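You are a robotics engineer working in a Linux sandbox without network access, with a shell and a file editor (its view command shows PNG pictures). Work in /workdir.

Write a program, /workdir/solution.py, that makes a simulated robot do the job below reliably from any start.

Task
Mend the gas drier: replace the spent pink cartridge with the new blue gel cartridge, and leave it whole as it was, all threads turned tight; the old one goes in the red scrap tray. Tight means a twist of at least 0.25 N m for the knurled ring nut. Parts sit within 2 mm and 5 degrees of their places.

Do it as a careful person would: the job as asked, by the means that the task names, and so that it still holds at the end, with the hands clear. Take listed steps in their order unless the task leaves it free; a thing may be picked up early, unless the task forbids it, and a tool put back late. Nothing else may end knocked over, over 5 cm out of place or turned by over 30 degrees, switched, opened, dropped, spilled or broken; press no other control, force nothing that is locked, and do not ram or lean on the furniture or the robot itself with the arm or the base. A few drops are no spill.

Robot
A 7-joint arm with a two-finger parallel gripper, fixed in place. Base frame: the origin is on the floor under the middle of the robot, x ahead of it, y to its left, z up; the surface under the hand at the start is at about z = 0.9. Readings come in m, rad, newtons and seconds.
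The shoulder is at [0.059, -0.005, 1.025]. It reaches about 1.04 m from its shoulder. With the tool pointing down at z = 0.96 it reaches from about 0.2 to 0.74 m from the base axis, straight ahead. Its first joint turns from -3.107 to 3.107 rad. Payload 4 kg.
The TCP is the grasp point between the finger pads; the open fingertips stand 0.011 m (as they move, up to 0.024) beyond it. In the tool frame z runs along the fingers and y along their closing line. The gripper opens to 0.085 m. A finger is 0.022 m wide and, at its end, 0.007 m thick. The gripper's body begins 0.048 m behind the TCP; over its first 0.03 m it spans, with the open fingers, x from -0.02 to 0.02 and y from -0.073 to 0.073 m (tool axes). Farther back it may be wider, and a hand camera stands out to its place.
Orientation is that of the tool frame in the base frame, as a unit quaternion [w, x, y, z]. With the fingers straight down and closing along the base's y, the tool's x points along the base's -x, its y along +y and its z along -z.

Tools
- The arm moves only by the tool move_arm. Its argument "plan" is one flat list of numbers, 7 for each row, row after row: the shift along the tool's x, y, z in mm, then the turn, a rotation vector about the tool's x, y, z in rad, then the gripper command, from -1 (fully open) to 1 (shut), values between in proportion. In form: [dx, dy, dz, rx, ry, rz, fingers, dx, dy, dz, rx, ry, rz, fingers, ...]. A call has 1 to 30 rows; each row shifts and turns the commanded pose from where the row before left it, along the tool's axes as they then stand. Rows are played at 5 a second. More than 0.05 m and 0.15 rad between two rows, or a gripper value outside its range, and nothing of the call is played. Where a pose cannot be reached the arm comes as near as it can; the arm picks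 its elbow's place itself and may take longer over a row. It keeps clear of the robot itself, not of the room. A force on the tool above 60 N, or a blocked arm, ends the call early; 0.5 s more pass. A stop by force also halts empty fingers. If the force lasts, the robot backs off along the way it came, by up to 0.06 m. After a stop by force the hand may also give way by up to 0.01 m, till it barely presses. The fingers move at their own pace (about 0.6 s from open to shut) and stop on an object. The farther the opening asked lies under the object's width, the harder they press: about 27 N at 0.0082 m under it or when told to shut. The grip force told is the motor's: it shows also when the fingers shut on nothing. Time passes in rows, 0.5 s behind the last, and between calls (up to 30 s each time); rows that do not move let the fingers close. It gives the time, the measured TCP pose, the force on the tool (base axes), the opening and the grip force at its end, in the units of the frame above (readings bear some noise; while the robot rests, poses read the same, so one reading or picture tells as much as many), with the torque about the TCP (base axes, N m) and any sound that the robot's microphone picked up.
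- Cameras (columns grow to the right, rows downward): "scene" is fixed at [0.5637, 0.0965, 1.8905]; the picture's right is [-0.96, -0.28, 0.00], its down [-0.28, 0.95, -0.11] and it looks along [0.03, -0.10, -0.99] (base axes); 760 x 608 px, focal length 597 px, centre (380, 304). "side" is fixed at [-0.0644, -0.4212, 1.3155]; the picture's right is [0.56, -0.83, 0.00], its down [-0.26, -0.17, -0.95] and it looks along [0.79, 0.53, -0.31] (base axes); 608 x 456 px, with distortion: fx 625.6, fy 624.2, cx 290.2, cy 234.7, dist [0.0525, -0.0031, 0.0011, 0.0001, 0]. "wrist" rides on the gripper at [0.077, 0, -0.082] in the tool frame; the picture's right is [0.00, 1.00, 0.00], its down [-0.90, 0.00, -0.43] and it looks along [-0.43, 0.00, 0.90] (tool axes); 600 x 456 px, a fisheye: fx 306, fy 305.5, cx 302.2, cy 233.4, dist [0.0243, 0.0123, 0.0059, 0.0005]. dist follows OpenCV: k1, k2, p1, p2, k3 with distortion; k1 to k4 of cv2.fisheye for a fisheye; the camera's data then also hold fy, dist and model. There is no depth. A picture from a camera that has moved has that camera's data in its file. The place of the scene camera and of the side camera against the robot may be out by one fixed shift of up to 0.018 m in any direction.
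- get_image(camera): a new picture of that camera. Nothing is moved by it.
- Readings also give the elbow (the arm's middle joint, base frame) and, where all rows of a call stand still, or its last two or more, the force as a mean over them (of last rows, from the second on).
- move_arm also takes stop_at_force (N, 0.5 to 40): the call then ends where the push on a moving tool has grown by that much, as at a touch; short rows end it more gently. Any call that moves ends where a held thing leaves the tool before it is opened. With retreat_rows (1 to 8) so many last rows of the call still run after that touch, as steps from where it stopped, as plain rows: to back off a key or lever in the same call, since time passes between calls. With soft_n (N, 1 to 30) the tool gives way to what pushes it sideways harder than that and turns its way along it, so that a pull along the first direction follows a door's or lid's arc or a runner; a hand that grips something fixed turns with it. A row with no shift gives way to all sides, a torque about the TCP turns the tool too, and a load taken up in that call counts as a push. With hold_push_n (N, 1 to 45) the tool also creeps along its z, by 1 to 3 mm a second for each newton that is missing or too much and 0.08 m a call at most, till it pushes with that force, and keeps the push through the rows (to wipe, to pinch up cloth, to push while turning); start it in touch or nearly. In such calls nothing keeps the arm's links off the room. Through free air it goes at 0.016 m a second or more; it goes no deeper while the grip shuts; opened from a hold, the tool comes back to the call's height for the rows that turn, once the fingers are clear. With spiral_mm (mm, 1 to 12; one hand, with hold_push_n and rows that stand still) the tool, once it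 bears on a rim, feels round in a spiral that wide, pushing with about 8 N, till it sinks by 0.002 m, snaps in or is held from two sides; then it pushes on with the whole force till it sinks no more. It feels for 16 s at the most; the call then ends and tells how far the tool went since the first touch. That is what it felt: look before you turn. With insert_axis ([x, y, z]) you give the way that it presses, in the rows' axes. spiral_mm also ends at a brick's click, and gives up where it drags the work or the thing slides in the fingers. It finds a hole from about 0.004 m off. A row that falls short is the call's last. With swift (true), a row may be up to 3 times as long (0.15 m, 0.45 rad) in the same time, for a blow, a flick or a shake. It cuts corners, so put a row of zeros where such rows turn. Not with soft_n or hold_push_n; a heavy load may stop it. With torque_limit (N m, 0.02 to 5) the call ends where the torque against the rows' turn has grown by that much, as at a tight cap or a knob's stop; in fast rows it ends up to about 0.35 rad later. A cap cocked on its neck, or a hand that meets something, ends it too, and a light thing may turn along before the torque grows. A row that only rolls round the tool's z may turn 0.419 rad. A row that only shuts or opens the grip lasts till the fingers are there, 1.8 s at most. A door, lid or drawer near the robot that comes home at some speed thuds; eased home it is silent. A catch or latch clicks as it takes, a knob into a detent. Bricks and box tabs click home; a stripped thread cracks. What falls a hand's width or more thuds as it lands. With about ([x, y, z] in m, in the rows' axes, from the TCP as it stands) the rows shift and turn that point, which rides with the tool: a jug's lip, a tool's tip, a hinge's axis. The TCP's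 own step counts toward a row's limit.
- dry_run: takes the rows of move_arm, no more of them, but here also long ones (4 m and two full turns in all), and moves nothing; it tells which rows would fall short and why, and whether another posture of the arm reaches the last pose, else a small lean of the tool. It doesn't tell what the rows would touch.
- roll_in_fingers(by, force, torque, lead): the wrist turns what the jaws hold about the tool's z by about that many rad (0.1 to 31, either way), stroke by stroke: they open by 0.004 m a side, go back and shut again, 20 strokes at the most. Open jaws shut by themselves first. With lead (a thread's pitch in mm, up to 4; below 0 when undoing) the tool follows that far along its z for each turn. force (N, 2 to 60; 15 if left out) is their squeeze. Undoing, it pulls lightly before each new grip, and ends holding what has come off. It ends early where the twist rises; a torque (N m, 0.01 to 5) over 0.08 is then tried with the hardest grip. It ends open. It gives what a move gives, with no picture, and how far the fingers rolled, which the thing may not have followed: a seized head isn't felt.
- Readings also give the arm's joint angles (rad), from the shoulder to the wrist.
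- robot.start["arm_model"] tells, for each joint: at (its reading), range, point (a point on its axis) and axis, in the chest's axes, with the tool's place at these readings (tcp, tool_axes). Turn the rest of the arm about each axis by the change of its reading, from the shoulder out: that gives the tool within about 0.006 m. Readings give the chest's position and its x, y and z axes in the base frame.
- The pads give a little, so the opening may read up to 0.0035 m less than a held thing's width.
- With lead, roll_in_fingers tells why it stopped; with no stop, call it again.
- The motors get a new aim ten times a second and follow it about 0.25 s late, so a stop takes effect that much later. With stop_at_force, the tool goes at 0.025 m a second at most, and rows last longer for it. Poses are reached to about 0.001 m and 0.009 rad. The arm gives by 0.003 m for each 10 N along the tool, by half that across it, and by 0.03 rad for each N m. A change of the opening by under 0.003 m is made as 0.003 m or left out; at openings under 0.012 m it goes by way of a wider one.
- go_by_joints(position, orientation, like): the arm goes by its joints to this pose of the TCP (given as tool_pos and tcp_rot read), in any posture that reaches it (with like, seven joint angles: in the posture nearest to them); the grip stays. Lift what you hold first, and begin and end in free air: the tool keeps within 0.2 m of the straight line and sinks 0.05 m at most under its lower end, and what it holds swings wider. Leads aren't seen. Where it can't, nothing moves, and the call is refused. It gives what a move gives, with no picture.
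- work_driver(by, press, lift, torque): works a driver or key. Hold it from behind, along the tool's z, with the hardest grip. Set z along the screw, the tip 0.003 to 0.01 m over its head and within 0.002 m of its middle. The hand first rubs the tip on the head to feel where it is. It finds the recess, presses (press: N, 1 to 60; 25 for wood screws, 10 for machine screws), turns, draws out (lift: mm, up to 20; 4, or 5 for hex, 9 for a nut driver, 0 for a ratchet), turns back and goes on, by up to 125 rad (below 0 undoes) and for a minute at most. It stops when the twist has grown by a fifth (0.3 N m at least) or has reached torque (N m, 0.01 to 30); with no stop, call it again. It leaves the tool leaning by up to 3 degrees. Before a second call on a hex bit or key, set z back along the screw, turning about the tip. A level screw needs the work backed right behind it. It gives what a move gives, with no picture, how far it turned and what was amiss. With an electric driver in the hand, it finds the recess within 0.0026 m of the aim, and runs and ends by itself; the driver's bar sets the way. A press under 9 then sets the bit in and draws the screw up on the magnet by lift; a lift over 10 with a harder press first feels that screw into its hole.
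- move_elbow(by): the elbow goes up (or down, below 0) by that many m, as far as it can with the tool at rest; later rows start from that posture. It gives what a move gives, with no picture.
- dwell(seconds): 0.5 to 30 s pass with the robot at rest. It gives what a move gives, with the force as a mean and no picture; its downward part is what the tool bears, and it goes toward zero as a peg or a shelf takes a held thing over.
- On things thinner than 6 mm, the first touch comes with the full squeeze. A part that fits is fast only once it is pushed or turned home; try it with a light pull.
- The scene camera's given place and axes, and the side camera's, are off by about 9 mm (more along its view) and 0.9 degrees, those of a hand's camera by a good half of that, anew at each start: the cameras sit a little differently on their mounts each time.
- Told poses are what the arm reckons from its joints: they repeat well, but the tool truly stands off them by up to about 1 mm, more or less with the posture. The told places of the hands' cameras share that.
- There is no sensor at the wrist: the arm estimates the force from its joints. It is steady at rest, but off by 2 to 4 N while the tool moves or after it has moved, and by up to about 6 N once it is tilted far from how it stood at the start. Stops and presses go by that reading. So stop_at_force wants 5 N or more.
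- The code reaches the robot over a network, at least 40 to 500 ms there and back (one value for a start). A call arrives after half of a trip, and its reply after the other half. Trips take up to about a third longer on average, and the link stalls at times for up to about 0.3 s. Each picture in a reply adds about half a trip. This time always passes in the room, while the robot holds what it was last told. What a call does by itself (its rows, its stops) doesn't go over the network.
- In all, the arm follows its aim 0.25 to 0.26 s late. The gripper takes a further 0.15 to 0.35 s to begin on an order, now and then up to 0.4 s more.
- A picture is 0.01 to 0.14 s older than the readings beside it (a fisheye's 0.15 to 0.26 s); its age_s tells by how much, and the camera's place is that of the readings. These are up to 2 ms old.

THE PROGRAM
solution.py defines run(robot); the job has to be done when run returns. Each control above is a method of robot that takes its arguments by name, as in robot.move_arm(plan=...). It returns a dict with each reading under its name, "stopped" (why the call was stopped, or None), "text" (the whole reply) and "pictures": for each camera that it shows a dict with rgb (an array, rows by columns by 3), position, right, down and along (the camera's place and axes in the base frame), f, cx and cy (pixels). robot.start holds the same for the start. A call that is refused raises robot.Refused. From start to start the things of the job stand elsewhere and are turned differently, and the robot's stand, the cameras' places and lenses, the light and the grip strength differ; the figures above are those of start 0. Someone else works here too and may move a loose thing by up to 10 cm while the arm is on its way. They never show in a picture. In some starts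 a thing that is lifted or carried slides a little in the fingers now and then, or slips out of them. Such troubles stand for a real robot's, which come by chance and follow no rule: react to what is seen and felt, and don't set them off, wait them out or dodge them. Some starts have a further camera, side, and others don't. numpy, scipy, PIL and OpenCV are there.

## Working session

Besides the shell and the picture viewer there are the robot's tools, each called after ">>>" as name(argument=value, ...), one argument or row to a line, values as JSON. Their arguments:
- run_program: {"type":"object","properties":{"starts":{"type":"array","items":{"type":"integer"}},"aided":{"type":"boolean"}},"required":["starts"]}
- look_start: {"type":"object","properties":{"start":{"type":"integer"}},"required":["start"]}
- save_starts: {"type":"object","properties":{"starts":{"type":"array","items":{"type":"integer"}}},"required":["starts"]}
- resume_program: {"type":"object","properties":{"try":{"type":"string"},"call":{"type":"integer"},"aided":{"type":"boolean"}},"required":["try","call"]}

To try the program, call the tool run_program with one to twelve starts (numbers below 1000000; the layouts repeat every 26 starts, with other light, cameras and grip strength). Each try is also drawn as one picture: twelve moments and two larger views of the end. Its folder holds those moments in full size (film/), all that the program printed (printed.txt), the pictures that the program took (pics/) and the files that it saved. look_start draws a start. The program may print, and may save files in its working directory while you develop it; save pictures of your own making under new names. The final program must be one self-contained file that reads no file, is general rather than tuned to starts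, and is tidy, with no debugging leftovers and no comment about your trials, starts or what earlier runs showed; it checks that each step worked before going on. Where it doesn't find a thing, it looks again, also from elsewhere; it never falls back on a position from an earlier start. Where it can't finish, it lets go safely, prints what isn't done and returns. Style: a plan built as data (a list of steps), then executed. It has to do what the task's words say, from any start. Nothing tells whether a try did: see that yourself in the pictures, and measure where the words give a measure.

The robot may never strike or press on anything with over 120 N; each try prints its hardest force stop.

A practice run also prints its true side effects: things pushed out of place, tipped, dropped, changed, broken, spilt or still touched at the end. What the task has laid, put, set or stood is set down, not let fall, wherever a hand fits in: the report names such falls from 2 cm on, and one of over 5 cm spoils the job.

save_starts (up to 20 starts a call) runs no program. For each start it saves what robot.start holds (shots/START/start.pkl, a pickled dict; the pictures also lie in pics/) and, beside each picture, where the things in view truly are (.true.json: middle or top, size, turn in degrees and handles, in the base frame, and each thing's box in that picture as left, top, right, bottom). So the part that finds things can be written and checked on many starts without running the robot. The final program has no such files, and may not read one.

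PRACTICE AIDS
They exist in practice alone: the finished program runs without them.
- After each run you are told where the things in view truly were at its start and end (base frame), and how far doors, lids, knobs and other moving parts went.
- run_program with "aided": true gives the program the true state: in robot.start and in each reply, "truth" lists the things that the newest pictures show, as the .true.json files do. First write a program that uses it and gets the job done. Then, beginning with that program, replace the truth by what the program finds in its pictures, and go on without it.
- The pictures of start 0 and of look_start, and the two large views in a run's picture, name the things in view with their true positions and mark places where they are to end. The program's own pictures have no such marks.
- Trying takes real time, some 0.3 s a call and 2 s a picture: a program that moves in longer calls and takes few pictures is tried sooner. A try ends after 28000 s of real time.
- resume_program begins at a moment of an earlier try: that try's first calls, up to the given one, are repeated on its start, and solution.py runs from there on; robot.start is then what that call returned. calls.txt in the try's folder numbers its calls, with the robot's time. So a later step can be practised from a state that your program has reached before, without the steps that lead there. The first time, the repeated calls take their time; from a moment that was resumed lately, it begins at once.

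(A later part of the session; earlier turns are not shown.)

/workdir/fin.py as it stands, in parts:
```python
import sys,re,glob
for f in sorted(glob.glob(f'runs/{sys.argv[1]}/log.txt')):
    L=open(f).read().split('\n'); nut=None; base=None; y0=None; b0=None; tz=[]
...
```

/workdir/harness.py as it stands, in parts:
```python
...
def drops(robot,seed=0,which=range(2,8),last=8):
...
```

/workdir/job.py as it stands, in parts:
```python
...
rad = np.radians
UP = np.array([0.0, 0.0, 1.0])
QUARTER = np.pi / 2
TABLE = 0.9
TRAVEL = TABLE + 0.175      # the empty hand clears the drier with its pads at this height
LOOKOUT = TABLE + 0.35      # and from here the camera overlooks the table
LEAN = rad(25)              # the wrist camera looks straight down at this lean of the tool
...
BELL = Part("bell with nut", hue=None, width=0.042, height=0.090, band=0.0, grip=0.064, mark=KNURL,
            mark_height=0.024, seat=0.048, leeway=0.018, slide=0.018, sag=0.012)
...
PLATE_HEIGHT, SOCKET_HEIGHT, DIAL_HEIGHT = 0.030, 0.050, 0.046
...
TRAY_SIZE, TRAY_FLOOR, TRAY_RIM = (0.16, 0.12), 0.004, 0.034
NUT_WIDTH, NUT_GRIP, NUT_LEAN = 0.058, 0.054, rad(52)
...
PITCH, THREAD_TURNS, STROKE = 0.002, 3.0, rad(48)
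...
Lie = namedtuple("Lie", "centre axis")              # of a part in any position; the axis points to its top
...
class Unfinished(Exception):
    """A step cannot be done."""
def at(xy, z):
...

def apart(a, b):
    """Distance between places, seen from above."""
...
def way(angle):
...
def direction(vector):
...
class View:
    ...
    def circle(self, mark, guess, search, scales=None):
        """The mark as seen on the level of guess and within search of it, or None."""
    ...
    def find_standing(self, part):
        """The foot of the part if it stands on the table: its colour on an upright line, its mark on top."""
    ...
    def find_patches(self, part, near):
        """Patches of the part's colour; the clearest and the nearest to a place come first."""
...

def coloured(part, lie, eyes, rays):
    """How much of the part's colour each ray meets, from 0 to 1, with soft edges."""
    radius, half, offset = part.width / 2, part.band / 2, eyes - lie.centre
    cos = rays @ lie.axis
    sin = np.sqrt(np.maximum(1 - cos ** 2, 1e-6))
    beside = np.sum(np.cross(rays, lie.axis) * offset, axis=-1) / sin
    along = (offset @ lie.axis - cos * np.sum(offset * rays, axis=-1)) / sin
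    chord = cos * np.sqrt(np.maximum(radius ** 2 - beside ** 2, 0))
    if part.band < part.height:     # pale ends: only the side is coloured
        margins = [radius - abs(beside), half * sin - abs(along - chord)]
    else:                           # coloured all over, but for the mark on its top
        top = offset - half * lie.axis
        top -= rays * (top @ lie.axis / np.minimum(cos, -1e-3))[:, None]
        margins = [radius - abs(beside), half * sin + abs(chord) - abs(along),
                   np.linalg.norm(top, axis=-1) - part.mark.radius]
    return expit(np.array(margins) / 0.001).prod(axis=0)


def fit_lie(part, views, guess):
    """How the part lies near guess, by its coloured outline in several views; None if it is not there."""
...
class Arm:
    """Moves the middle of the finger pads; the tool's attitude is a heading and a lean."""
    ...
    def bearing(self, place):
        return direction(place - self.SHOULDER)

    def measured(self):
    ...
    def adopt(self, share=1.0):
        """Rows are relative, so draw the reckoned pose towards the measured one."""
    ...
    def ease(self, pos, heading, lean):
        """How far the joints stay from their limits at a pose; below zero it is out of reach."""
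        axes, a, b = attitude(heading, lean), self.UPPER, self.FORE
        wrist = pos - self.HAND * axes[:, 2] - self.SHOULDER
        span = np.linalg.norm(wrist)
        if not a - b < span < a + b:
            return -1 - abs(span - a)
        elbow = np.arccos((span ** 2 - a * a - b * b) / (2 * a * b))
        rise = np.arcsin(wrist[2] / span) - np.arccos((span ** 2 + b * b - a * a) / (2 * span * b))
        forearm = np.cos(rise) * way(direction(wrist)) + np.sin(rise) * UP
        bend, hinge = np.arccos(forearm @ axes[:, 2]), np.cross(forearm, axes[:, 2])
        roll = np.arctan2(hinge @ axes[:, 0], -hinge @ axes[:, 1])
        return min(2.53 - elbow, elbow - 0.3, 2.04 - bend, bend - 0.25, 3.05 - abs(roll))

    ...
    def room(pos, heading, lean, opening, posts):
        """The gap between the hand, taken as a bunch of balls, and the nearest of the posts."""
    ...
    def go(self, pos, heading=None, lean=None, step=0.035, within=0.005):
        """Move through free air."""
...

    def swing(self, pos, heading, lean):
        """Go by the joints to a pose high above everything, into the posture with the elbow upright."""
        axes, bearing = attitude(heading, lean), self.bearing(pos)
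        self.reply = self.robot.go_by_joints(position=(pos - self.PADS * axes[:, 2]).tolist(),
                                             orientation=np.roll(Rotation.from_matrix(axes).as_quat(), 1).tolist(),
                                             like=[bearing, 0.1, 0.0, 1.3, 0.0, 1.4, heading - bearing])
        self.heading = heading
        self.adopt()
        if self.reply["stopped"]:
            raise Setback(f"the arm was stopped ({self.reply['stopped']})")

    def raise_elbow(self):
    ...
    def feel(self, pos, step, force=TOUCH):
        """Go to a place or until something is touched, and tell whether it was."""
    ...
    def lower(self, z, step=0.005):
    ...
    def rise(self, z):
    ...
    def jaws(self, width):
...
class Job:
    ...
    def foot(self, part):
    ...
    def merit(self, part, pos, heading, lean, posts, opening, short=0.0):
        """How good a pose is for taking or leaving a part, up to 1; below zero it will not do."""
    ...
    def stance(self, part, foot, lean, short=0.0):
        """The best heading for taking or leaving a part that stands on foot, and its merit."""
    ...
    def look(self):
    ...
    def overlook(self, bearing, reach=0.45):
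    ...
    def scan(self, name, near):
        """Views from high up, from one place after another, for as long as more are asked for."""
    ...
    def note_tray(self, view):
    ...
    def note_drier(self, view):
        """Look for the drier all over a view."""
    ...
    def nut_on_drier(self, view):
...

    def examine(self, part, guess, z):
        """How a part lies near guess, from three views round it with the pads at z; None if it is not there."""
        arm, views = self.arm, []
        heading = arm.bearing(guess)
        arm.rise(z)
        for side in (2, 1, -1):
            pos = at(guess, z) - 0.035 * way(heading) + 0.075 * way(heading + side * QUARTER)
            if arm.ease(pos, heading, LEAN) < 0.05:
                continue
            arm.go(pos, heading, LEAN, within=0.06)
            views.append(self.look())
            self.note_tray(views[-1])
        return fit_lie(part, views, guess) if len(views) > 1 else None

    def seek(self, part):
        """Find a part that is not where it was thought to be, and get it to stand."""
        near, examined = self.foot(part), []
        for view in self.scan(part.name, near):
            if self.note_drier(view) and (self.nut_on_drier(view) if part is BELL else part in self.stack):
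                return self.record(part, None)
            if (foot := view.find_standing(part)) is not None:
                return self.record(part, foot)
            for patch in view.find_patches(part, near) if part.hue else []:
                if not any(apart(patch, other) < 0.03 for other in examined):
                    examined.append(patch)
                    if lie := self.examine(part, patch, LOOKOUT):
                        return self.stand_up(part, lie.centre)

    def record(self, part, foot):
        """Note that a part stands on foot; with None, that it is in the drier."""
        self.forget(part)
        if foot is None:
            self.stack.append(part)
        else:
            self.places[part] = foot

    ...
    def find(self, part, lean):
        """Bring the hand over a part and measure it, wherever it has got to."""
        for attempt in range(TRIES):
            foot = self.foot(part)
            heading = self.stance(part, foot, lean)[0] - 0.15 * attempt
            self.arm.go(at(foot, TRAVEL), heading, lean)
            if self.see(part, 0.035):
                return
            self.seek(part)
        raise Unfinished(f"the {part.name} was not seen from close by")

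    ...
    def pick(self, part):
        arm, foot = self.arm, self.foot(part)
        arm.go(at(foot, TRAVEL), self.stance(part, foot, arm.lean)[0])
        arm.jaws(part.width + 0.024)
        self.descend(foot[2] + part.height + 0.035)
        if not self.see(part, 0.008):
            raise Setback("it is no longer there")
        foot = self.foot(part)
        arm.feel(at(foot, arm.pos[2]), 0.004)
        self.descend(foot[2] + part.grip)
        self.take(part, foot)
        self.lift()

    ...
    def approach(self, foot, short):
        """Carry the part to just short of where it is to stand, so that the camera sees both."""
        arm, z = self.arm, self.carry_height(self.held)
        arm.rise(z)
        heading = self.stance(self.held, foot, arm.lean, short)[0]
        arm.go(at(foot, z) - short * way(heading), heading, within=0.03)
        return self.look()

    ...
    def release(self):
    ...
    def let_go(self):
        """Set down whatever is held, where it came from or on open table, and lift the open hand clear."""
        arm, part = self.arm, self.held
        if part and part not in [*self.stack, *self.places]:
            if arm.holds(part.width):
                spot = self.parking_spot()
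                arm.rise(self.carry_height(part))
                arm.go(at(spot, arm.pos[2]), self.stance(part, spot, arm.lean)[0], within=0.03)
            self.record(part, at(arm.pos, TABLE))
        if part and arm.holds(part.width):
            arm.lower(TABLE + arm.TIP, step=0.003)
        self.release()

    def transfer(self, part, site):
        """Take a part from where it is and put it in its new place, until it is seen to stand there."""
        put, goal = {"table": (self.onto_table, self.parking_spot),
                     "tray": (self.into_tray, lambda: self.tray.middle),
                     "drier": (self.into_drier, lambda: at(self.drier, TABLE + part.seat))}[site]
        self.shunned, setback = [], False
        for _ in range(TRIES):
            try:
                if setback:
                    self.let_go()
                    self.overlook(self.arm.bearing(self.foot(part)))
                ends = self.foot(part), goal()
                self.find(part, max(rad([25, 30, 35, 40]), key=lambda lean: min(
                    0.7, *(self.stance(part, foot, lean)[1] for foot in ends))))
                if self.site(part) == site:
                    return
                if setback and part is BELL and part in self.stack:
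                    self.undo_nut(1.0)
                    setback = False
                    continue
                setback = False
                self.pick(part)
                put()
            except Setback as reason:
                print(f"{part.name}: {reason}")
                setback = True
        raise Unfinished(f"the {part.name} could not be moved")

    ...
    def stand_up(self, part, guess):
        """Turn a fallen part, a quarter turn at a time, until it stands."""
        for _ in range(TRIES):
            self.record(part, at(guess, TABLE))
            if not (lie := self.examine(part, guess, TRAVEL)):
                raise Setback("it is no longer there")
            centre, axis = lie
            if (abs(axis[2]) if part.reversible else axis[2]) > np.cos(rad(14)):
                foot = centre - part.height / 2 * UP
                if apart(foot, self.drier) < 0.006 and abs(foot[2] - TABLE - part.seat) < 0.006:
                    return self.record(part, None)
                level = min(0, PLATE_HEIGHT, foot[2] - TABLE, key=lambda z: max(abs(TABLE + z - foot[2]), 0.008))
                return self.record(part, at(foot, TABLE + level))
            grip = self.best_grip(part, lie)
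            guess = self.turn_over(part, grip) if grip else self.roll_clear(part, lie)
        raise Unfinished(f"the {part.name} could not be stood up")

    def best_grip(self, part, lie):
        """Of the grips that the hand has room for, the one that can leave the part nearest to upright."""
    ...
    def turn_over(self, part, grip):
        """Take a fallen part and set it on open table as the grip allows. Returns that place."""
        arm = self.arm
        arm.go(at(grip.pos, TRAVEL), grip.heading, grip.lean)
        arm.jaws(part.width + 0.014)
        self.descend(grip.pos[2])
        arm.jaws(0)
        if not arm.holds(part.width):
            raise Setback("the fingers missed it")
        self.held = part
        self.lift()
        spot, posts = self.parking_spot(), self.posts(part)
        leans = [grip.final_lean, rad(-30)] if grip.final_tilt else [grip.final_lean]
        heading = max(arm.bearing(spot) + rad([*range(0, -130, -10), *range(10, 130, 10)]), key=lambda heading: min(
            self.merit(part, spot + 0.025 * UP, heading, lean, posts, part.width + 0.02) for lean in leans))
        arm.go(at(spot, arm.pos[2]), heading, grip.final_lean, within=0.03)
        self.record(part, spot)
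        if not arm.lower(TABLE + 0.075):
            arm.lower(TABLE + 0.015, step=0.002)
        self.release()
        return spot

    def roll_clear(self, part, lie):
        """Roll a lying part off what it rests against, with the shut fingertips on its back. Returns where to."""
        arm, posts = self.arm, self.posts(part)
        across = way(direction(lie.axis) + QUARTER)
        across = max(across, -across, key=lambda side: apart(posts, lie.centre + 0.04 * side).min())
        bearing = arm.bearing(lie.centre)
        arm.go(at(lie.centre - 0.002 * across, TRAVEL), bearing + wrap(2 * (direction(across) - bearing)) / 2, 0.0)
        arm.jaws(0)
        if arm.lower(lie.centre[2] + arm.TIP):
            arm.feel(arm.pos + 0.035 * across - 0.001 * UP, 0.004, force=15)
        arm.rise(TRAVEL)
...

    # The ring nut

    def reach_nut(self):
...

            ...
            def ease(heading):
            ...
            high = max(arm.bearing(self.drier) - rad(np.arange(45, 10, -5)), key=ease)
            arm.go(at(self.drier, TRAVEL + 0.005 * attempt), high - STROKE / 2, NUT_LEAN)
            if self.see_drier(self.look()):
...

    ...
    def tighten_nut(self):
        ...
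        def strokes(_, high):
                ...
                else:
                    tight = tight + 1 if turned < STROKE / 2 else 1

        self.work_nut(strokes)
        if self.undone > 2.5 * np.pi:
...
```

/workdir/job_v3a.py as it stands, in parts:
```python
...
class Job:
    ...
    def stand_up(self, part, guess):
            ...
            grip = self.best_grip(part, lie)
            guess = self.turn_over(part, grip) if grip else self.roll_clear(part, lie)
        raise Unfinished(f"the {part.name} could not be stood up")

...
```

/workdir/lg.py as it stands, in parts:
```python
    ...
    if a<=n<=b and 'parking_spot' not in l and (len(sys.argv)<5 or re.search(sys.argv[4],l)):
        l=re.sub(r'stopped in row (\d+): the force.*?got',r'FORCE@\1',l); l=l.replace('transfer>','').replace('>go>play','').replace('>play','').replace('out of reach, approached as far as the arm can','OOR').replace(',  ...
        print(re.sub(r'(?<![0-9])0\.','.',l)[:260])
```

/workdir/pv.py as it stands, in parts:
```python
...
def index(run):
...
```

```bash
cd /workdir && cat > rc.py <<'E'
import sys,re,glob
# rc.py run [from] [to]: recovery story
L=open(f'runs/{sys.argv[1]}/log.txt').read().split('\n'); a=int(sys.argv[2]) if len(sys.argv)>2 else 0; b=int(sys.argv[3]) if len(sys.argv)>3 else 9999; n=0; T={}; shown={}; last=None
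K={'dust':'cap','spent':'pink','new':'blue','bell':'bell'}; cur=None
for l in L:
    m=re.match(r'(\d+) ',l)
    if m: n=int(m.group(1))
    for k,c,y,t in re.findall(r'(\w+)(\[[^\]]*\])y(\S+?)t(\d+)',l): T[k]=f"{c}y{y}t{t}"
    if l.startswith('DROP'): cur=K[l.split()[1]]
    if a<=n<=b and (re.match(r'DROP|PRINT|    (examine|best_grip|record|find_standing \[)',l) or 'reach' in l and 'elbow' not in l and 'nut' not in l or 'roll_clear' in l and 'feel' in l):
        l=re.sub(r'Lie\(centre=array|axis=array|transfer>|>go>play|>play|np.float64','',l); l=re.sub(r'out of reach, approached as far as the arm can','OOR',l)
        l=re.sub(r'\d\.\d{4,}',lambda m:m.group(0)[:5],l); l=re.sub(r' F \[.*?OOR:',' OOR',l); l=re.sub(r'\s+',' ',l)
        tr=f' <{T.get(cur)}>' if cur and shown.get(cur)!=T.get(cur) else ''; shown[cur]=T.get(cur)
        print(n,re.sub(r'(?<![0-9])0\.','.',(l[:200]+tr).replace(', ',' ')))
E
python3 rc.py 024_start9 175; echo; python3 rc.py 024_start13 225
```

```text
176 PRINT Done: take off the bell and the nut
188 DROP dust cap onto_table>approach 2 of 13 <[.535 -.129 1.06]y-87.0t1>
190 PRINT dust cap: it slipped out of the fingers <[.461 -.189 .909]y-126.0t0>
190  record dust cap [ .361 -.283 .9 ]
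206  examine dust cap [ .456 -.203 .92 ] -> ([ .459 -.189 .908]) ([-.010 -.016 .999]))
206  record dust cap [ .459 -.189 .9 ]
212  examine dust cap [ .459 -.189 .908] -> ([ .46  -.189 .909]) ([-.002  -.005 1. ]))
212  record dust cap [ .46 -.189 .9 ]
214 PRINT Done: take off the dust cap
226 DROP spent cartridge into_tray>approach 6 of 12 <[.536 -.129 1.083]y-87.0t0>
228 PRINT spent cartridge: it slipped out of the fingers <[.396 .123 .915]y-79.0t90>
228  record spent cartridge [.471 .147 .9 ]
244  examine spent cartridge [.404 .125 .92 ] -> ([.394 .122 .917 ]) ([ .981 .190 -.000]))
244  record spent cartridge [.394 .122 .9 ]
250  examine spent cartridge [.394 .122 .917 ] -> ([.395  .122 .915]) ([-.982 -.188 .008]))
250  best_grip [.387 .121 .925] [ 11. -30. 60. .]
258  record spent cartridge [ .366 -.382 .9 ] <[.376 -.383 1.109]y-118.0t179>
264  record spent cartridge [ .366 -.382 .9 ] <[.376 -.384 .942]y-118.0t180>
270  examine spent cartridge [ .366 -.382 .9 ] -> ([ .375 -.384 .941]) ([.008 .014 .999]))
270  record spent cartridge [ .375 -.384 .9 ]
290  record spent cartridge [.569 .136 .904 ] <[.57 .137 .947]y-47.0t180>
296 PRINT Done: put the spent cartridge in the scrap tray <[.57 .137 .946]y-47.0t180>
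308 PRINT new cartridge: the arm was stopped (stopped in row 8: the held thing left the tool; the commanded pose is now the measured one)
308  record new cartridge [ .568 -.311 .9 ]
324  examine new cartridge [ .529 -.283 .92 ] -> ([ .518 -.274 .915]) ([ .795 -.597 -.098]))
324  record new cartridge [ .518 -.274 .9 ]
330  examine new cartridge [ .518 -.274 .915] -> ([ .519 -.275 .914]) ([ .796 -.604 -.030]))
330  best_grip [ .519 -.275 .921] [-37. . . 90.]
338  record new cartridge [ .368 -.382 .9 ]
344  record new cartridge [ .368 -.382 .9 ]
350  examine new cartridge [ .368 -.382 .9 ] -> ([ .367 -.384 .914]) ([ .783 .621 -.001]))
350  best_grip [ .373 -.379 .924] [ 38. -30. 60. .]
358  record new cartridge [ .368 -.382 .9 ]
364  record new cartridge [ .368 -.382 .9 ]
370  examine new cartridge [ .368 -.382 .9 ] -> None
370 PRINT new cartridge: it is no longer there
385 DROP new cartridge pick>lift>rise 2 of 8 <[.376 -.385 .959]y-5.0t0>
388 PRINT new cartridge: it slipped out of the fingers <[.307 -.402 .915]y114.0t90>
388  record new cartridge [ .467 -.111 .9 ]
404  examine new cartridge [ .305 -.398 .92 ] -> ([ .306 -.402  .912]) ([.921 .381 .073]))
404  record new cartridge [ .306 -.402 .9 ]
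410  examine new cartridge [ .306 -.402 .912] -> ([ .305 -.402 .914]) ([.926 .375 .011]))
410  best_grip [ .298 -.405 .924] [-158. -30. 60. .]
418  record new cartridge [ .368 -.382 .9 ] <[.378 -.384 1.092]y-170.0t0>
424  record new cartridge [ .368 -.382 .9 ] <[.378 -.383 .942]y-170.0t0>
430  examine new cartridge [ .368 -.382 .9 ] -> None
430 PRINT new cartridge: it is no longer there
452  record new cartridge None <[.535 -.129 .979]y-110.0t0>
458 PRINT Done: put the new cartridge in the drier <[.535 -.129 .978]y-110.0t0>
466 PRINT dust cap: the hand met something on the way down
479 PRINT dust cap: the hand met something on the way down
492 PRINT dust cap: the hand met something on the way down
502 PRINT dust cap: the hand met something on the way down
506 506 t=1127.8 overlook>rise 10 [.463 -.184 1.220] OOR row 7 (row 7: joint 6 at its end (1 is at the shoulder); short by .022 m and .0 rad) J [.1 .5 .6 .8 .1 2.1 -1.7] | 
507 507 t=1128.9 overlook>rise 5 [.463 -.184 1.223] OOR row 1 (row 1: joint 6 at its end (1 is at the shoulder); short by .006 m and .0 rad) J [.2 .6 .9 .7 .0 2.1 -1.6] | 
522 DROP dust cap into_drier>set_down 2 of 7 <[.468 -.111 1.058]y-156.0t0>
527 PRINT dust cap: it slipped out of the fingers <[.386 -.115 .909]y-136.0t0>
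527  record dust cap [ .533 -.127 .9 ]
538  find_standing [ .384 -.114 .9 ]
538  record dust cap [ .384 -.114 .9 ]
557  record dust cap None <[.535 -.129 1.02]y173.0t0>
563 PRINT Done: put the dust cap back

228  examine dust cap [ .479 -.018 .9 ] -> ([ .484 -.001 .915]) ([.680 .731 .051])) <[.484 -.001 .917]y138.0t90>
228  best_grip [.493 .008 .923] [ 47. -30. 60. .]
236  record dust cap [ .479 -.018 .9 ] <[.484 -.014 1.061]y102.0t0>
238 238 t=474.3 find>seek>stand_up>turn_over>lower>feel 30 [.477 -.019 .965] OOR row 8 (row 8: joint 1 6 at its end (1 is at the shoulder); short by .003 m and .0 rad) J [-3.1 -.9 -1.8 2.2 -1 <[.485 -.011 .949]y102.0t1>
243  record dust cap [ .479 -.018 .9 ] <[.481 -.018 .909]y105.0t0>
249  examine dust cap [ .479 -.018 .9 ] -> ([ .481 -.019 .908]) ([-.018 .022 .999]))
249  record dust cap [ .481 -.019 .9 ]
251 PRINT Done: take off the dust cap
265 DROP spent cartridge into_tray>stand_at>set_down 2 of 8 <[.449 .141 1.082]y-88.0t1>
269 PRINT spent cartridge: it slipped out of the fingers <[.543 .172 .919]y93.0t90>
269  record spent cartridge [.547 .119 .9 ]
286  examine spent cartridge [.543 .171 .92 ] -> ([.542 .171 .925]) ([ .998 .050 -.004]))
286  record spent cartridge [.542 .171 .9 ]
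292  examine spent cartridge [.542 .171 .925] -> ([.543 .170 .922]) ([ .998 .052 -.006]))
292  best_grip None
295 295 t=583.7 find>seek>stand_up>roll_clear>lower>feel 30 [.543 .172 .957] F [1.4 -2.3 2.5] Tz .29 o .0 15.6 stopped in row 28: the force on the tool changed by as much as was asked; the comman
296 296 t=586.7 find>seek>stand_up>roll_clear>feel 12 [.544 .137 .955] F [1.9 -.7 .5] Tz .13 o .0 16.4 J [.1 .6 -.3 1.4 .2 1.2 1.2] | pink[.544 .154 .919]y-87.0t90 <[.544 .154 .919]y-87.0t90>
300  record spent cartridge [.544 .150 .9 ]
306  examine spent cartridge [.544 .150 .922] -> ([.544 .153 .922]) ([.999  .044 .001]))
306  best_grip [.551 .153 .932] [183. -30. 60. .]
309 PRINT spent cartridge: the hand met something on the way down <[.556 .126 .919]y-68.0t90>
325  examine spent cartridge [.553 .125 .92 ] -> ([.556 .126  .920]) ([.926  .376 .024]))
325  record spent cartridge [.556 .126 .9 ]
331  examine spent cartridge [.556 .126 .920] -> ([.556 .125 .921 ]) ([-.927 -.374 -.003]))
331  best_grip [.556 .125 .928 ] [22. . . 90.]
339  record spent cartridge [ .413 -.340 .9 ] <[.415 -.341 1.09]y137.0t90>
345  record spent cartridge [ .413 -.340 .9 ] <[.415 -.34 .915]y136.0t90>
351  examine spent cartridge [ .413 -.340 .9 ] -> ([ .415 -.340 .915]) ([ .692 .721  -.005]))
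351  best_grip [ .420 -.335 .925] [ 46. -30. 60. .]
359  record spent cartridge [ .413 -.340 .9 ] <[.427 -.339 1.091]y39.0t0>
365  record spent cartridge [ .413 -.340 .9 ] <[.428 -.339 .942]y39.0t0>
371  examine spent cartridge [ .413 -.340 .9 ] -> ([ .427 -.34  .940]) ([-.000 .021 .999]))
371  record spent cartridge [ .427 -.34 .9 ]
389  record spent cartridge [.546 .119 .904 ] <[.547 .12 .946]y96.0t0>
395 PRINT Done: put the spent cartridge in the scrap tray
409 DROP new cartridge into_drier>set_down 2 of 7 <[.513 -.144 1.083]y-109.0t0>
412 PRINT new cartridge: it slipped out of the fingers <[.466 -.144 .915]y-110.0t90>
412  record new cartridge [ .581 -.165 .9 ]
429  examine new cartridge [ .477 -.148 .92 ] -> ([ .465 -.144 .911]) ([-.938  .341 .058]))
429  record new cartridge [ .465 -.144 .9 ]
435  examine new cartridge [ .465 -.144 .911] -> ([ .465 -.145 .914]) ([-.940 .338  .040]))
435  best_grip None
438 438 t=893.3 find>seek>stand_up>roll_clear>lower>feel 30 [.465 -.146 .953] F [.4 -2.3 2.4] Tz .35 o .0 14.5 stopped in row 29: the force on the tool changed by as much as was asked; the comma <[.467 -.144 .915]y-110.0t90>
439 439 t=896.4 find>seek>stand_up>roll_clear>feel 12 [.477 -.114 .953] F [.1 -3.6 3.6] Tz .17 o .0 12.0 J | blue[.473 -.127 .915]y-110.0t90 <[.473 -.127 .915]y-110.0t90>
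443  record new cartridge [ .472 -.126 .9 ]
449  examine new cartridge [ .472 -.126 .914] -> ([ .472 -.127 .914]) ([ .938 -.343 -.033]))
449  best_grip None
452 452 t=923.8 find>seek>stand_up>roll_clear>lower>feel 30 [.471 -.130 .953] F [.7 -2.3 3.5] Tz .2 o .0 17.1 stopped in row 28: the force on the tool changed by as much as was asked; the comman
453 453 t=926.9 find>seek>stand_up>roll_clear>feel 12 [.484 -.097 .951] F [.3 -3.3 .6] Tz .13 o .0 17.8 J | blue[.475 -.12 .915]y-110.0t90 <[.475 -.12 .915]y-110.0t90>
457  record new cartridge [ .479 -.109 .9 ]
463  examine new cartridge [ .479 -.109 .914] -> ([ .474 -.121  .914]) ([ .937 -.346 -.031]))
463  best_grip None
466 466 t=953.9 find>seek>stand_up>roll_clear>lower>feel 30 [.475 -.119 .953] F [.8 -1.6 3.4] Tz .31 o .0 14.1 stopped in row 29: the force on the tool changed by as much as was asked; the comma <[.475 -.122 .915]y-110.0t90>
467 467 t=957.0 find>seek>stand_up>roll_clear>feel 12 [.463 -.151 .952] F [2.3 -.1 1.6] Tz .23 o .0 13.6 J | blue[.469 -.138 .915]y-110.0t90 <[.469 -.138 .915]y-110.0t90>
471  record new cartridge [ .467 -.139 .9 ]
477  examine new cartridge [ .467 -.139 .914] -> ([ .468 -.138 .914]) ([-.937 .343 .050]))
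477  best_grip None
480 480 t=984.7 find>seek>stand_up>roll_clear>lower>feel 30 [.468 -.140 .953] F [.5 -2.0 2.6] Tz .4 o .0 11.7 stopped in row 28: the force on the tool changed by as much as was asked; the comman
481 481 t=987.7 find>seek>stand_up>roll_clear>feel 12 [.479 -.108 .952] F [.7 -2.8 .1] Tz .33 o .0 17.6 J | blue[.469 -.136 .915]y-110.0t90 <[.469 -.136 .915]y-110.0t90>
485  record new cartridge [ .475 -.120 .9 ]
491  examine new cartridge [ .475 -.120 .914] -> ([ .468 -.137 .914]) ([-.938 .343 .044]))
491  best_grip None
494 494 t=1015.0 find>seek>stand_up>roll_clear>lower>feel 30 [.468 -.139 .953] F [1.7 -.6 1.9] Tz .24 o .0 18.1 stopped in row 29: the force on the tool changed by as much as was asked; the comm <[.469 -.138 .915]y-110.0t90>
495 495 t=1018.1 find>seek>stand_up>roll_clear>feel 12 [.480 -.106 .952] F [1.0 -3.1 2.1] Tz .18 o .0 17.9 J | blue[.474 -.123 .915]y-110.0t90 <[.474 -.123 .915]y-110.0t90>
499  record new cartridge [ .475 -.118 .9 ] <[.475 -.121 .915]y-110.0t90>
505  examine new cartridge [ .475 -.118 .914] -> ([ .474 -.121 .914]) ([-.938  .344 .033]))
505  best_grip None
508 508 t=1045.4 find>seek>stand_up>roll_clear>lower>feel 30 [.474 -.118 .953] F [1.5 -1.3 2.3] Tz .39 o .0 17.3 stopped in row 28: the force on the tool changed by as much as was asked; the comm <[.475 -.122 .915]y-110.0t90>
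509 509 t=1048.5 find>seek>stand_up>roll_clear>feel 12 [.463 -.152 .952] F [1.2 .2 2.8] Tz .24 o .0 11.7 J | blue[.469 -.138 .915]y-110.0t90 <[.469 -.138 .915]y-110.0t90>
513  record new cartridge [ .468 -.139 .9 ]
519  examine new cartridge [ .468 -.139 .914] -> ([ .468 -.138 .914]) ([ .939 -.339 -.047]))
519  best_grip None
522 522 t=1076.1 find>seek>stand_up>roll_clear>lower>feel 30 [.467 -.140 .953] F [.4 -2.2 3.1] Tz .24 o .0 17.8 stopped in row 28: the force on the tool changed by as much as was asked; the comm <[.47 -.138 .915]y-110.0t90>
523 523 t=1079.1 find>seek>stand_up>roll_clear>feel 12 [.479 -.107 .952] F [.5 -2.6 1.7] Tz .11 o .0 17.8 J | blue[.475 -.123 .915]y-110.0t90 <[.475 -.123 .915]y-110.0t90>
527 PRINT Stopped: the new cartridge could not be stood up. Not done: put the new cartridge in the drier; put the dust cap back <[.475 -.122 .915]y-110.0t90>
```

```bash
cd /workdir && python3 rc.py 024_start13 176 227;  python3 lg.py 024_start13 190 250 'J \[' | sed 's/find>seek>stand_up>//; s/F \[[^]]*\] Tz [^ ]* o [^ ]* [^ ]*//; s/|.*//' | cut -c1-200; echo; python3 lg.py 024_start9 459 503 'FORCE' | cut -c1-220;  echo; python3 rc.py 024_start11 215 | tail -22 | cut -c1-240;
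```

```text
184 DROP dust cap onto_table>approach 10 of 11 <[.581 -.165 1.06]y-92.0t1>
186 PRINT dust cap: it slipped out of the fingers <[.459 .062 .909]y-117.0t180>
186  record dust cap [.433 .069 .9 ]
202  examine dust cap [.459 .062 .92 ] -> ([.459 .061 .906]) ([ .040 -.013 -.999]))
202  record dust cap [.459 .061 .9 ]
208  examine dust cap [.459 .061 .906] -> ([.459 .061 .907]) ([ .036 -.033  -.998]))
208  best_grip [.455 .063 .923] [150. -30. 60. 90.]
216  record dust cap [ .479 -.018 .9 ] <[.49 -.007 1.073]y137.0t90>
222  record dust cap [ .479 -.018 .9 ] <[.484 -.001 .917]y138.0t90>
191 t=361.6 overlook>swing 0 [.5004 .0824 1.2543]   J [.3 .0 .2 1.2 -.0 1.4 .0] 
192 t=364.4 find 10 [.4314 .0706 1.0795]   J [.5 -.0 -.0 1.9 .4 1.1 -1.2] 
195 t=371.3 find>seek>scan>overlook>swing 0 [.5003 .0824 1.2545]   J [.3 .0 .1 1.2 -.0 1.4 .0] 
216 t=414.2 turn_over 22 [.4764 -.0225 1.0787]   J [-.6 .2 .2 2.1 -1.2 1.3 2.2] 
222 t=432.4 turn_over>release>raise_elbow 0 [.4768 -.0219 1.0773]   OOR: row 1 J [-.6 .2 .2 2.1 -1.2 1.3 2.2] 
232 t=455.7 turn_over>descend>lower>feel 4 [.4962 .0104 .9283]   J [-2.4 -1.0 -2.0 1.3 -.4 1.6 1.2] 
238 t=474.3 turn_over>lower>feel 30 [.4779 -.0191 .9658]   OOR: row 8 (row 8: joint 1 6 at its end (1 is at the shoulder); short by .003 m and .0 rad) J [-3.1 -.9 -1.8 2.2 -1.4 2.0 2.8] 
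240 t=476.8 turn_over>release>jaws 1 [.4777 -.0195 .9648]   J [-3.1 -.9 -1.8 2.2 -1.4 2.0 2.8] 
243 t=481.5 turn_over>release>raise_elbow 0 [.4773 -.0202 1.0776]   OOR: row 1 J [-3.0 -.4 -2.0 2.1 -1.3 1.7 2.4] 
248 t=489.6 examine 8 [.4387 -.0923 1.0795]   J [-2.3 -.7 -1.0 1.9 -1.0 1.6 1.3] 


349  examine spent cartridge [.251 .326 .92 ] -> None
355  examine spent cartridge [ .449 -.205 .92 ] -> None
359 359 t=699.8 find>seek>examine 7 [.155 .254 1.253] OOR row 2 (row 2: the arm would meet the robot's body; short by .017 m and .0 rad) J [1.6 -.4 .2 1.6 .2 1.5 -.3] | 
360 360 t=703.6 find>seek>examine 6 [.150 .266 1.254] OOR row 2 (row 2: the arm would meet the robot's body; short by .027 m and .0 rad) J [3.0 -.6 .5 1.6 .8 1.9 -1.0] | 
360 PRINT spent cartridge: the arm fell short of its aim
368  examine spent cartridge [ .905 -.040 .92 ] -> None
374  examine spent cartridge [ .199 -.306 .92 ] -> None
375 375 t=737.5 find>seek>examine 24 [.107 -.004 1.253] OOR row 11 (row 11: the arm would meet the robot's body; short by .032 m and .122 rad) J [.0 -.8 .0 1.6 .0 1.9 .0] | 
376 376 t=738.3 find>seek>examine 15 [.107 -.004 1.253] OOR row 1 (row 1: the arm would meet the robot's body; short by .015 m and .052 rad) J [.0 -.8 .0 1.6 .0 1.9 .0] | 
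376 PRINT spent cartridge: the arm fell short of its aim
384  find_standing [.559 .073 .9 ]
384  record spent cartridge [.559 .073 .9 ]
387 387 t=761.8 find>seek>scan>overlook>rise 11 [.558 .075 1.246] OOR row 9 (row 9: joint 6 at its end (1 is at the shoulder); short by .005 m and .0 rad) J [.5 .6 .4 .5 .2 2.1 -1.4] | 
390  examine spent cartridge [ .903 -.037 .92 ] -> None
393 393 t=773.6 find>seek>examine 7 [.108 .195 1.252] OOR row 2 (row 2: the arm would meet the robot's body; short by .025 m and .0 rad) J [.4 -.6 -.2 1.6 -.4 1.7 .6] | 
394 394 t=774.4 find>seek>examine 6 [.108 .194 1.252] OOR row 1 (row 1: the arm would meet the robot's body; short by .015 m and .0 rad) J [.4 -.6 -.2 1.6 -.4 1.7 .6] | 
394 PRINT spent cartridge: the arm fell short of its aim
402  examine spent cartridge [ .906 -.039 .92 ] -> None
405 405 t=801.8 find>seek>examine 7 [.092 .217 1.254] OOR row 2 (row 2: the arm would meet the robot's body; short by .027 m and .0 rad) J [2.6 -.6 .3 1.6 .5 1.8 -.8] | 
406 406 t=802.6 find>seek>examine 6 [.092 .216 1.254] OOR row 1 (row 1: the arm would meet the robot's body; short by .016 m and .0 rad) J [2.6 -.6 .3 1.6 .5 1.8 -.8] | 
406 PRINT spent cartridge: the arm fell short of its aim
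406 PRINT Stopped: the spent cartridge could not be moved. Not done: put the spent cartridge in the scrap tray; put the new cartridge in the drier; put the dust cap back
```

```bash
cd /workdir && python3 rc.py 024_start12 270 | head -12 | cut -c1-240; python3 rc.py 024_start10 200 330 | cut -c1-160
```

```text
274 PRINT Done: put the spent cartridge in the scrap tray <[.675 -.206 .946]y127.0t180>
286 DROP new cartridge pick>lift>rise 6 of 8 <[.381 -.56 .959]y59.0t0>
289 PRINT new cartridge: it slipped out of the fingers <[.35 -.615 .915]y150.0t90>
289  record new cartridge [ .433 -.336 .9 ]
305  examine new cartridge [ .353 -.608 .92 ] -> ([ .351 -.614  .912]) ([.491 .869 .059]))
305  record new cartridge [ .351 -.614 .9 ]
311  examine new cartridge [ .351 -.614 .912] -> ([ .350 -.614 .914]) ([.495 .868 .016]))
311  best_grip [ .354 -.608 .924] [ 60. -30. 60. .]
312 312 t=669.4 find>seek>stand_up>turn_over 22 [.301 -.612 1.078] OOR row 9 (row 9: joint 4 6 at its end (1 is at the shoulder); short by .005 m and .14 rad) J [-1.2 1.0 1.6 .0 -1.6 2.0 .9
313 313 t=671.0 find>seek>stand_up>turn_over 15 [.307 -.611 1.075] OOR row 2 (row 2: joint 4 6 at its end (1 is at the shoulder); short by .003 m and .07 rad) J [-1.2 1.0 1.7 .0 -1.7 2.0 1.0
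313 PRINT new cartridge: the arm fell short of its aim
314 314 t=672.4 let_go>release>rise 4 [.306 -.611 1.076] OOR row 2 (row 2: joint 4 6 at its end (1 is at the shoulder); short by .003 m and .035 rad) J [-1.2 1.0 1.7 .1 -1.7 2.0 1.0] | 
211  examine dust cap [ .367 -.155 .92 ] -> ([ .363 -.160 .904]) ([ .017 -.035 -.999])) <[.364 -.162 .909]y-12.0t180>
211  record dust cap [ .363 -.160 .9 ]
217  examine dust cap [ .363 -.160 .904] -> ([ .363 -.161 .908]) ([ .024 -.036 -.999 ]))
217  best_grip [ .366 -.158 .924] [ 45. -30. 60. 90.]
225  record dust cap [ .479 -.004 .9 ] <[.487 .009 1.071]y-30.0t90>
231  record dust cap [ .479 -.004 .9 ] <[.488 .01 .917]y-30.0t90>
237  examine dust cap [ .479 -.004 .9 ] -> ([.487 .011 .916]) ([.515 .855  .053]))
237  best_grip [.494 .022 .923] [ 59. -30. 60. .]
245  record dust cap [ .479 -.004 .9 ] <[.483 -.011 1.063]y178.0t0>
251  record dust cap [ .479 -.004 .9 ] <[.483 -.011 .909]y178.0t0>
257  examine dust cap [ .479 -.004 .9 ] -> ([ .482 -.010 .909 ]) ([-.027 .000 .999]))
257  record dust cap [ .482 -.010 .9 ]
259 PRINT Done: take off the dust cap
271 DROP spent cartridge into_tray>approach 2 of 12 <[.549 -.204 1.083]y-42.0t0>
273 PRINT spent cartridge: it slipped out of the fingers <[.541 -.12 .972]y-33.0t0>
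273  record spent cartridge [.524 .085 .9 ]
283  find_standing [.605 .018 .9 ]
283  record spent cartridge [.605 .018 .9 ]
288  find_standing [ .54 -.131 .9 ]
288  record spent cartridge [ .54 -.131 .9 ]
295  examine spent cartridge [.795 .031 .92 ] -> None
303  examine spent cartridge [ .547 -.103 .92 ] -> ([ .542 -.120 .947 ]) ([.025 .001 .999]))
303  record spent cartridge [ .542 -.120 .9 ]
309  examine spent cartridge [ .542 -.120 .947 ] -> ([ .542 -.120 .96 ]) ([.053 .002  .998]))
309  record spent cartridge [ .542 -.120 .917]
328 PRINT spent cartridge: it found nothing to stand on <[.626 .082 .952]y-40.0t0>
330  record spent cartridge [ .657 -.090 .9 ] <[.66 -.091 1.097]y-47.0t0>
```

```bash
cd /workdir && python3 lg.py 024_start9 459 520 'the force|take None|circle DISC' | sed 's/stopped in row \([0-9]*\).*got/F@\1/' | cut -c1-200; python3 pv.py 3 0.7 - 024_start9:463,489,499 2>&1 | tail -1; grep -n " PIC" runs/024_start9/log.txt | awk -F: '{print $2}' | awk '$1>458 && $1<520 {printf "%s %s; ", $1,$3}'
```

```text
    circle DISC guess [ .4601 -.1882  .918 ] -> [ .4604 -.1879  .918 ] r=12.25
    circle DISC guess [ .4604 -.1879  .918 ] -> [ .4599 -.1885  .918 ] r=12.16
466 t=1031.4 pick>descend>lower>feel 9 [.4572 -.1863 .952] F [1.1 -.2 2.9] Tz -.07 o .0593 .4 FORCE@4 J  | bell[.407 -.241 .945]y-81.0t0 nut[.407 -.24 .912]y23.0t0
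    circle DISC guess [ .4599 -.1885  .918 ] -> [ .4604 -.1884  .918 ] r=12.23
    circle DISC guess [ .4604 -.1884  .918 ] -> [ .4599 -.1883  .918 ] r=12.19
479 t=1061.0 pick>descend>lower>feel 9 [.4607 -.1856 .9518] F [.9 -.5 .0] Tz -.02 o .0593 .0 FORCE@4 J  | 
    circle DISC guess [ .4599 -.1883  .918 ] -> [ .4602 -.1884  .918 ] r=12.21
    circle DISC guess [ .4602 -.1884  .918 ] -> [ .46   -.1883  .918 ] r=12.18
492 t=1092.3 pick>descend>lower>feel 9 [.4598 -.1862 .9523] F [1.7 -.4 1.7] Tz -.16 o .0593 .4 FORCE@4 J  | 
    circle DISC guess [ .46   -.1883  .918 ] -> [ .4601 -.1882  .918 ] r=12.21
502 t=1119.7 pick>descend>lower>feel 28 [.4622 -.1854 .9676] F [2.2 -1.7 -.2] Tz -.15 o .0593 .1 FORCE@25 J  | 
    circle DISC guess [ .4601 -.1882  .918 ] -> [ .4599 -.1889  .918 ] r=12.20
    circle DISC guess [ .4599 -.1889  .918 ] -> [ .4604 -.1887  .918 ] r=12.20
    circle DISC guess [ .4604 -.1887  .918 ] -> [ .4602 -.1887  .918 ] r=12.15
    take None foot [ .4602 -.1887  .9   ] rel [  1.1   .1 -25.9] lean 25 rel heading 40
KeyError: 463
460 transfer>find>see>look; 464 transfer>pick>see>look; 473 transfer>find>see>look; 477 transfer>pick>see>look; 486 transfer>find>see>look; 490 transfer>pick>see>look; 499 transfer>find>see>look; 510 transfer>find>see>look; 514 transfer>pick>see>look; 518 transfer>pick>take>look; 
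```

```bash
cd /workdir && python3 - <<'E'
s=open('job.py').read()
def rep(a,b,n=1):
    global s
    assert s.count(a)==n,(a,s.count(a)); s=s.replace(a,b)
def between(a,b,new):
    global s
    i=s.index(a); j=s.index(b,i); s=s[:i]+new+s[j:]
rep('''        forearm = np.cos(rise) * way(direction(wrist)) + np.sin(rise) * UP
''','''        forearm = np.cos(rise) * way(direction(wrist)) + np.sin(rise) * UP
        forward = (wrist - b * forearm) @ way(self.bearing(pos)) / a
''')
rep("return min(2.53 - elbow,","return min(forward + 0.45, 2.53 - elbow,")
rep('''    def swing(self, pos, heading, lean):
''','''    def travel(self, pos, heading, lean, within=0.005):
        """Move above the things, by way of an easy radius where the straight way would leave the arm's reach."""
        start, end = np.array([*self.pos, self.heading, self.lean]), np.array([*pos, heading, lean])
        routes = [[end]] + [[np.append(at(self.outward(pose, reach), pose[2]), pose[3:]) for pose in (start, end)]
                            + [end] for reach in (0.5, 0.42)]
        for pose in max(routes, key=lambda route: min(0.05, *(
                self.ease(p[:3], *p[3:]) for leg in zip([start, *route], route) for p in np.linspace(*leg, 9)[1:-1]))):
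            self.go(pose[:3], *pose[3:], within=within if pose is end else 0.03)

    def swing(self, pos, heading, lean):
''')
rep('''        return direction(place - self.SHOULDER)
''','''        return direction(place[:2] - self.SHOULDER[:2])

    def outward(self, place, reach):
        """The point at a reach from the shoulder, on the bearing of a place."""
        return self.SHOULDER + reach * way(self.bearing(place))
''')
between('''        self.reply = self.robot.go_by_joints(''','''        self.heading = heading
        self.adopt()''','''        try:
            self.reply = self.robot.go_by_joints(
                position=(pos - self.PADS * axes[:, 2]).tolist(),
                orientation=np.roll(Rotation.from_matrix(axes).as_quat(), 1).tolist(),
                like=[bearing, 0.1, 0.0, 1.3, 0.0, 1.4, heading - bearing])
        except self.robot.Refused:
            return self.travel(pos, heading, lean, within=0.06)
''')
rep('''def coloured(part, lie, eyes, rays):''','''def fit_standing(part, views, guess):
    """The part as it stands near guess, on the level where several views agree on its mark; or None."""
    best, lie = 0.003, None
    for level in TABLE + np.array([0, TRAY_FLOOR, PLATE_HEIGHT, part.seat]):
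        circles = [view.circle(part.mark, at(guess, level + part.mark_height), 0.04) for view in views]
        centres = [circle.centre for circle in circles if circle]
        if len(centres) > 1 and (spread := np.ptp(centres, axis=0).max()) < best:
            best, lie = spread, Lie(at(np.mean(centres, axis=0), level + part.height / 2), UP)
    return lie


def coloured(part, lie, eyes, rays):''')
between('''    def examine(self, part, guess, z):''','''    def record(self''','''    def examine(self, part, guess, z):
        """How a part stands or lies near guess, from three views with the pads at z; None if it is not there."""
        arm, views = self.arm, []
        heading = arm.bearing(guess)
        middle = at(arm.outward(guess, np.clip(apart(guess, arm.SHOULDER) - 0.035, 0.42, 0.58)), z)
        arm.rise(z)
        for side in (1, 2, -1):
            arm.travel(middle + 0.075 * way(heading + side * QUARTER), heading, LEAN, within=0.06)
            views.append(self.look())
            self.note_tray(views[-1])
        return fit_standing(part, views, guess) or part.hue and fit_lie(part, views, guess)

    def seek(self, part):
        """Find a part that is not where it was thought to be, and get it to stand."""
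        near, examined = self.foot(part), []
        for view in self.scan(part.name, near):
            if self.note_drier(view) and (self.nut_on_drier(view) if part is BELL else part in self.stack):
                return self.record(part, None)
            for guess in [view.find_standing(part), *view.find_patches(part, near)]:
                if (guess is not None and 0.2 < apart(guess, Arm.SHOULDER) < 0.76
                        and all(apart(guess, other) > 0.03 for other in examined)):
                    examined.append(guess)
                    if lie := self.examine(part, guess, LOOKOUT):
                        return self.stand_up(part, lie.centre)

''')
rep("self.arm.go(at(foot, TRAVEL), heading, lean)","self.arm.travel(at(foot, TRAVEL), heading, lean)")
rep("arm.go(at(foot, TRAVEL), self.stance(part, foot, arm.lean)[0])","arm.travel(at(foot, TRAVEL), self.stance(part, foot, arm.lean)[0], arm.lean)")
rep("arm.go(at(foot, z) - short * way(heading), heading, within=0.03)","arm.travel(at(foot, z) - short * way(heading), heading, arm.lean, within=0.03)")
rep("arm.go(at(spot, arm.pos[2]), self.stance(part, spot, arm.lean)[0], within=0.03)","arm.travel(at(spot, arm.pos[2]), self.stance(part, spot, arm.lean)[0], arm.lean, within=0.03)")
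rep("arm.go(at(grip.pos, TRAVEL), grip.heading, grip.lean)","arm.travel(at(grip.pos, TRAVEL), grip.heading, grip.lean)")
rep("arm.go(at(spot, arm.pos[2]), heading, grip.final_lean, within=0.03)","arm.travel(at(spot, arm.pos[2]), heading, grip.final_lean, within=0.03)")
rep("arm.go(at(self.drier, TRAVEL + 0.005 * attempt), high - STROKE / 2, NUT_LEAN)","arm.travel(at(self.drier, TRAVEL + 0.005 * attempt), high - STROKE / 2, NUT_LEAN)")
rep("rad([25, 30, 35, 40])","rad([25, 30, 35, 40, 15, 5])")
between('''                foot = centre - part.height / 2 * UP
''','''        raise Unfinished(f"the {part.name} could not be stood up")''','''                foot = at(centre, max(centre[2] - part.height / 2, TABLE))
                seated = np.linalg.norm(foot - at(self.drier, TABLE + part.seat)) < 0.005
                return self.record(part, None if seated else foot)
            grip = self.best_grip(part, lie)
            guess = self.turn_over(part, grip) if grip else self.draw_clear(part, lie)
            self.overlook(self.arm.bearing(guess))
''')
between('''    def roll_clear(''','''    # The ring nut''','''    def draw_clear(self, part, lie):
        """Draw a lying part towards open room, with the shut fingertips on its back. Returns where to."""
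        arm, posts = self.arm, self.posts(part)
        along, bearing = direction(lie.axis), arm.bearing(lie.centre)

        def prospect(side):
            """The most room for the hand at any place that the part can get to on that side."""
            rooms = [-1]
            for centre in lie.centre + np.outer([0.02, 0.04, 0.06], side):
                body = centre + np.outer([-0.35, 0, 0.35], part.height * lie.axis)
                if (apart(body[:, None], posts) - posts[:, 2]).min() < part.width / 2 - 0.004:
                    break
                rooms.append(arm.room(centre + 0.007 * UP, along, 0.0, part.width + 0.014, posts))
            return max(rooms)

        side = max((way(along + k * QUARTER) for k in (1, -1, 0, 2)), key=prospect)
        poses = product(bearing + rad(np.arange(-90, 91, 30)), rad([0, 15, 30]))
        heading, lean = max(poses, key=lambda pose: min(0.7, self.merit(part, lie.centre + 0.035 * UP, *pose, posts, 0)))
        arm.travel(at(lie.centre - 0.002 * side - 0.015 * np.sin(lean) * way(heading), TRAVEL), heading, lean)
        arm.jaws(0)
        if arm.lower(lie.centre[2] + arm.TIP):
            arm.feel(arm.pos + 0.035 * side - 0.001 * UP, 0.004, force=15)
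        arm.rise(TRAVEL)
        self.release()
        return lie.centre + 0.02 * side

''')
rep('''                    tight = tight + 1 if turned < STROKE / 2 else 1
''','''                    tight = tight + 1 if turned < STROKE / 2 else 1
            print(f"ring nut: {np.degrees(2 * np.pi * THREAD_TURNS - self.undone):.0f} degrees on, twist {twist:.2f} N m")
''')
open('job.py','w').write(s)
E
sed -i 's/roll_clear/draw_clear/' rc.py; python3 -c "import job"; cat > solution.py <<'E'
import sys; sys.path.insert(0,'/workdir')
import harness
def run(robot): harness.drops(robot,1,range(2,8),8)
E
```

```text
(no output)
```

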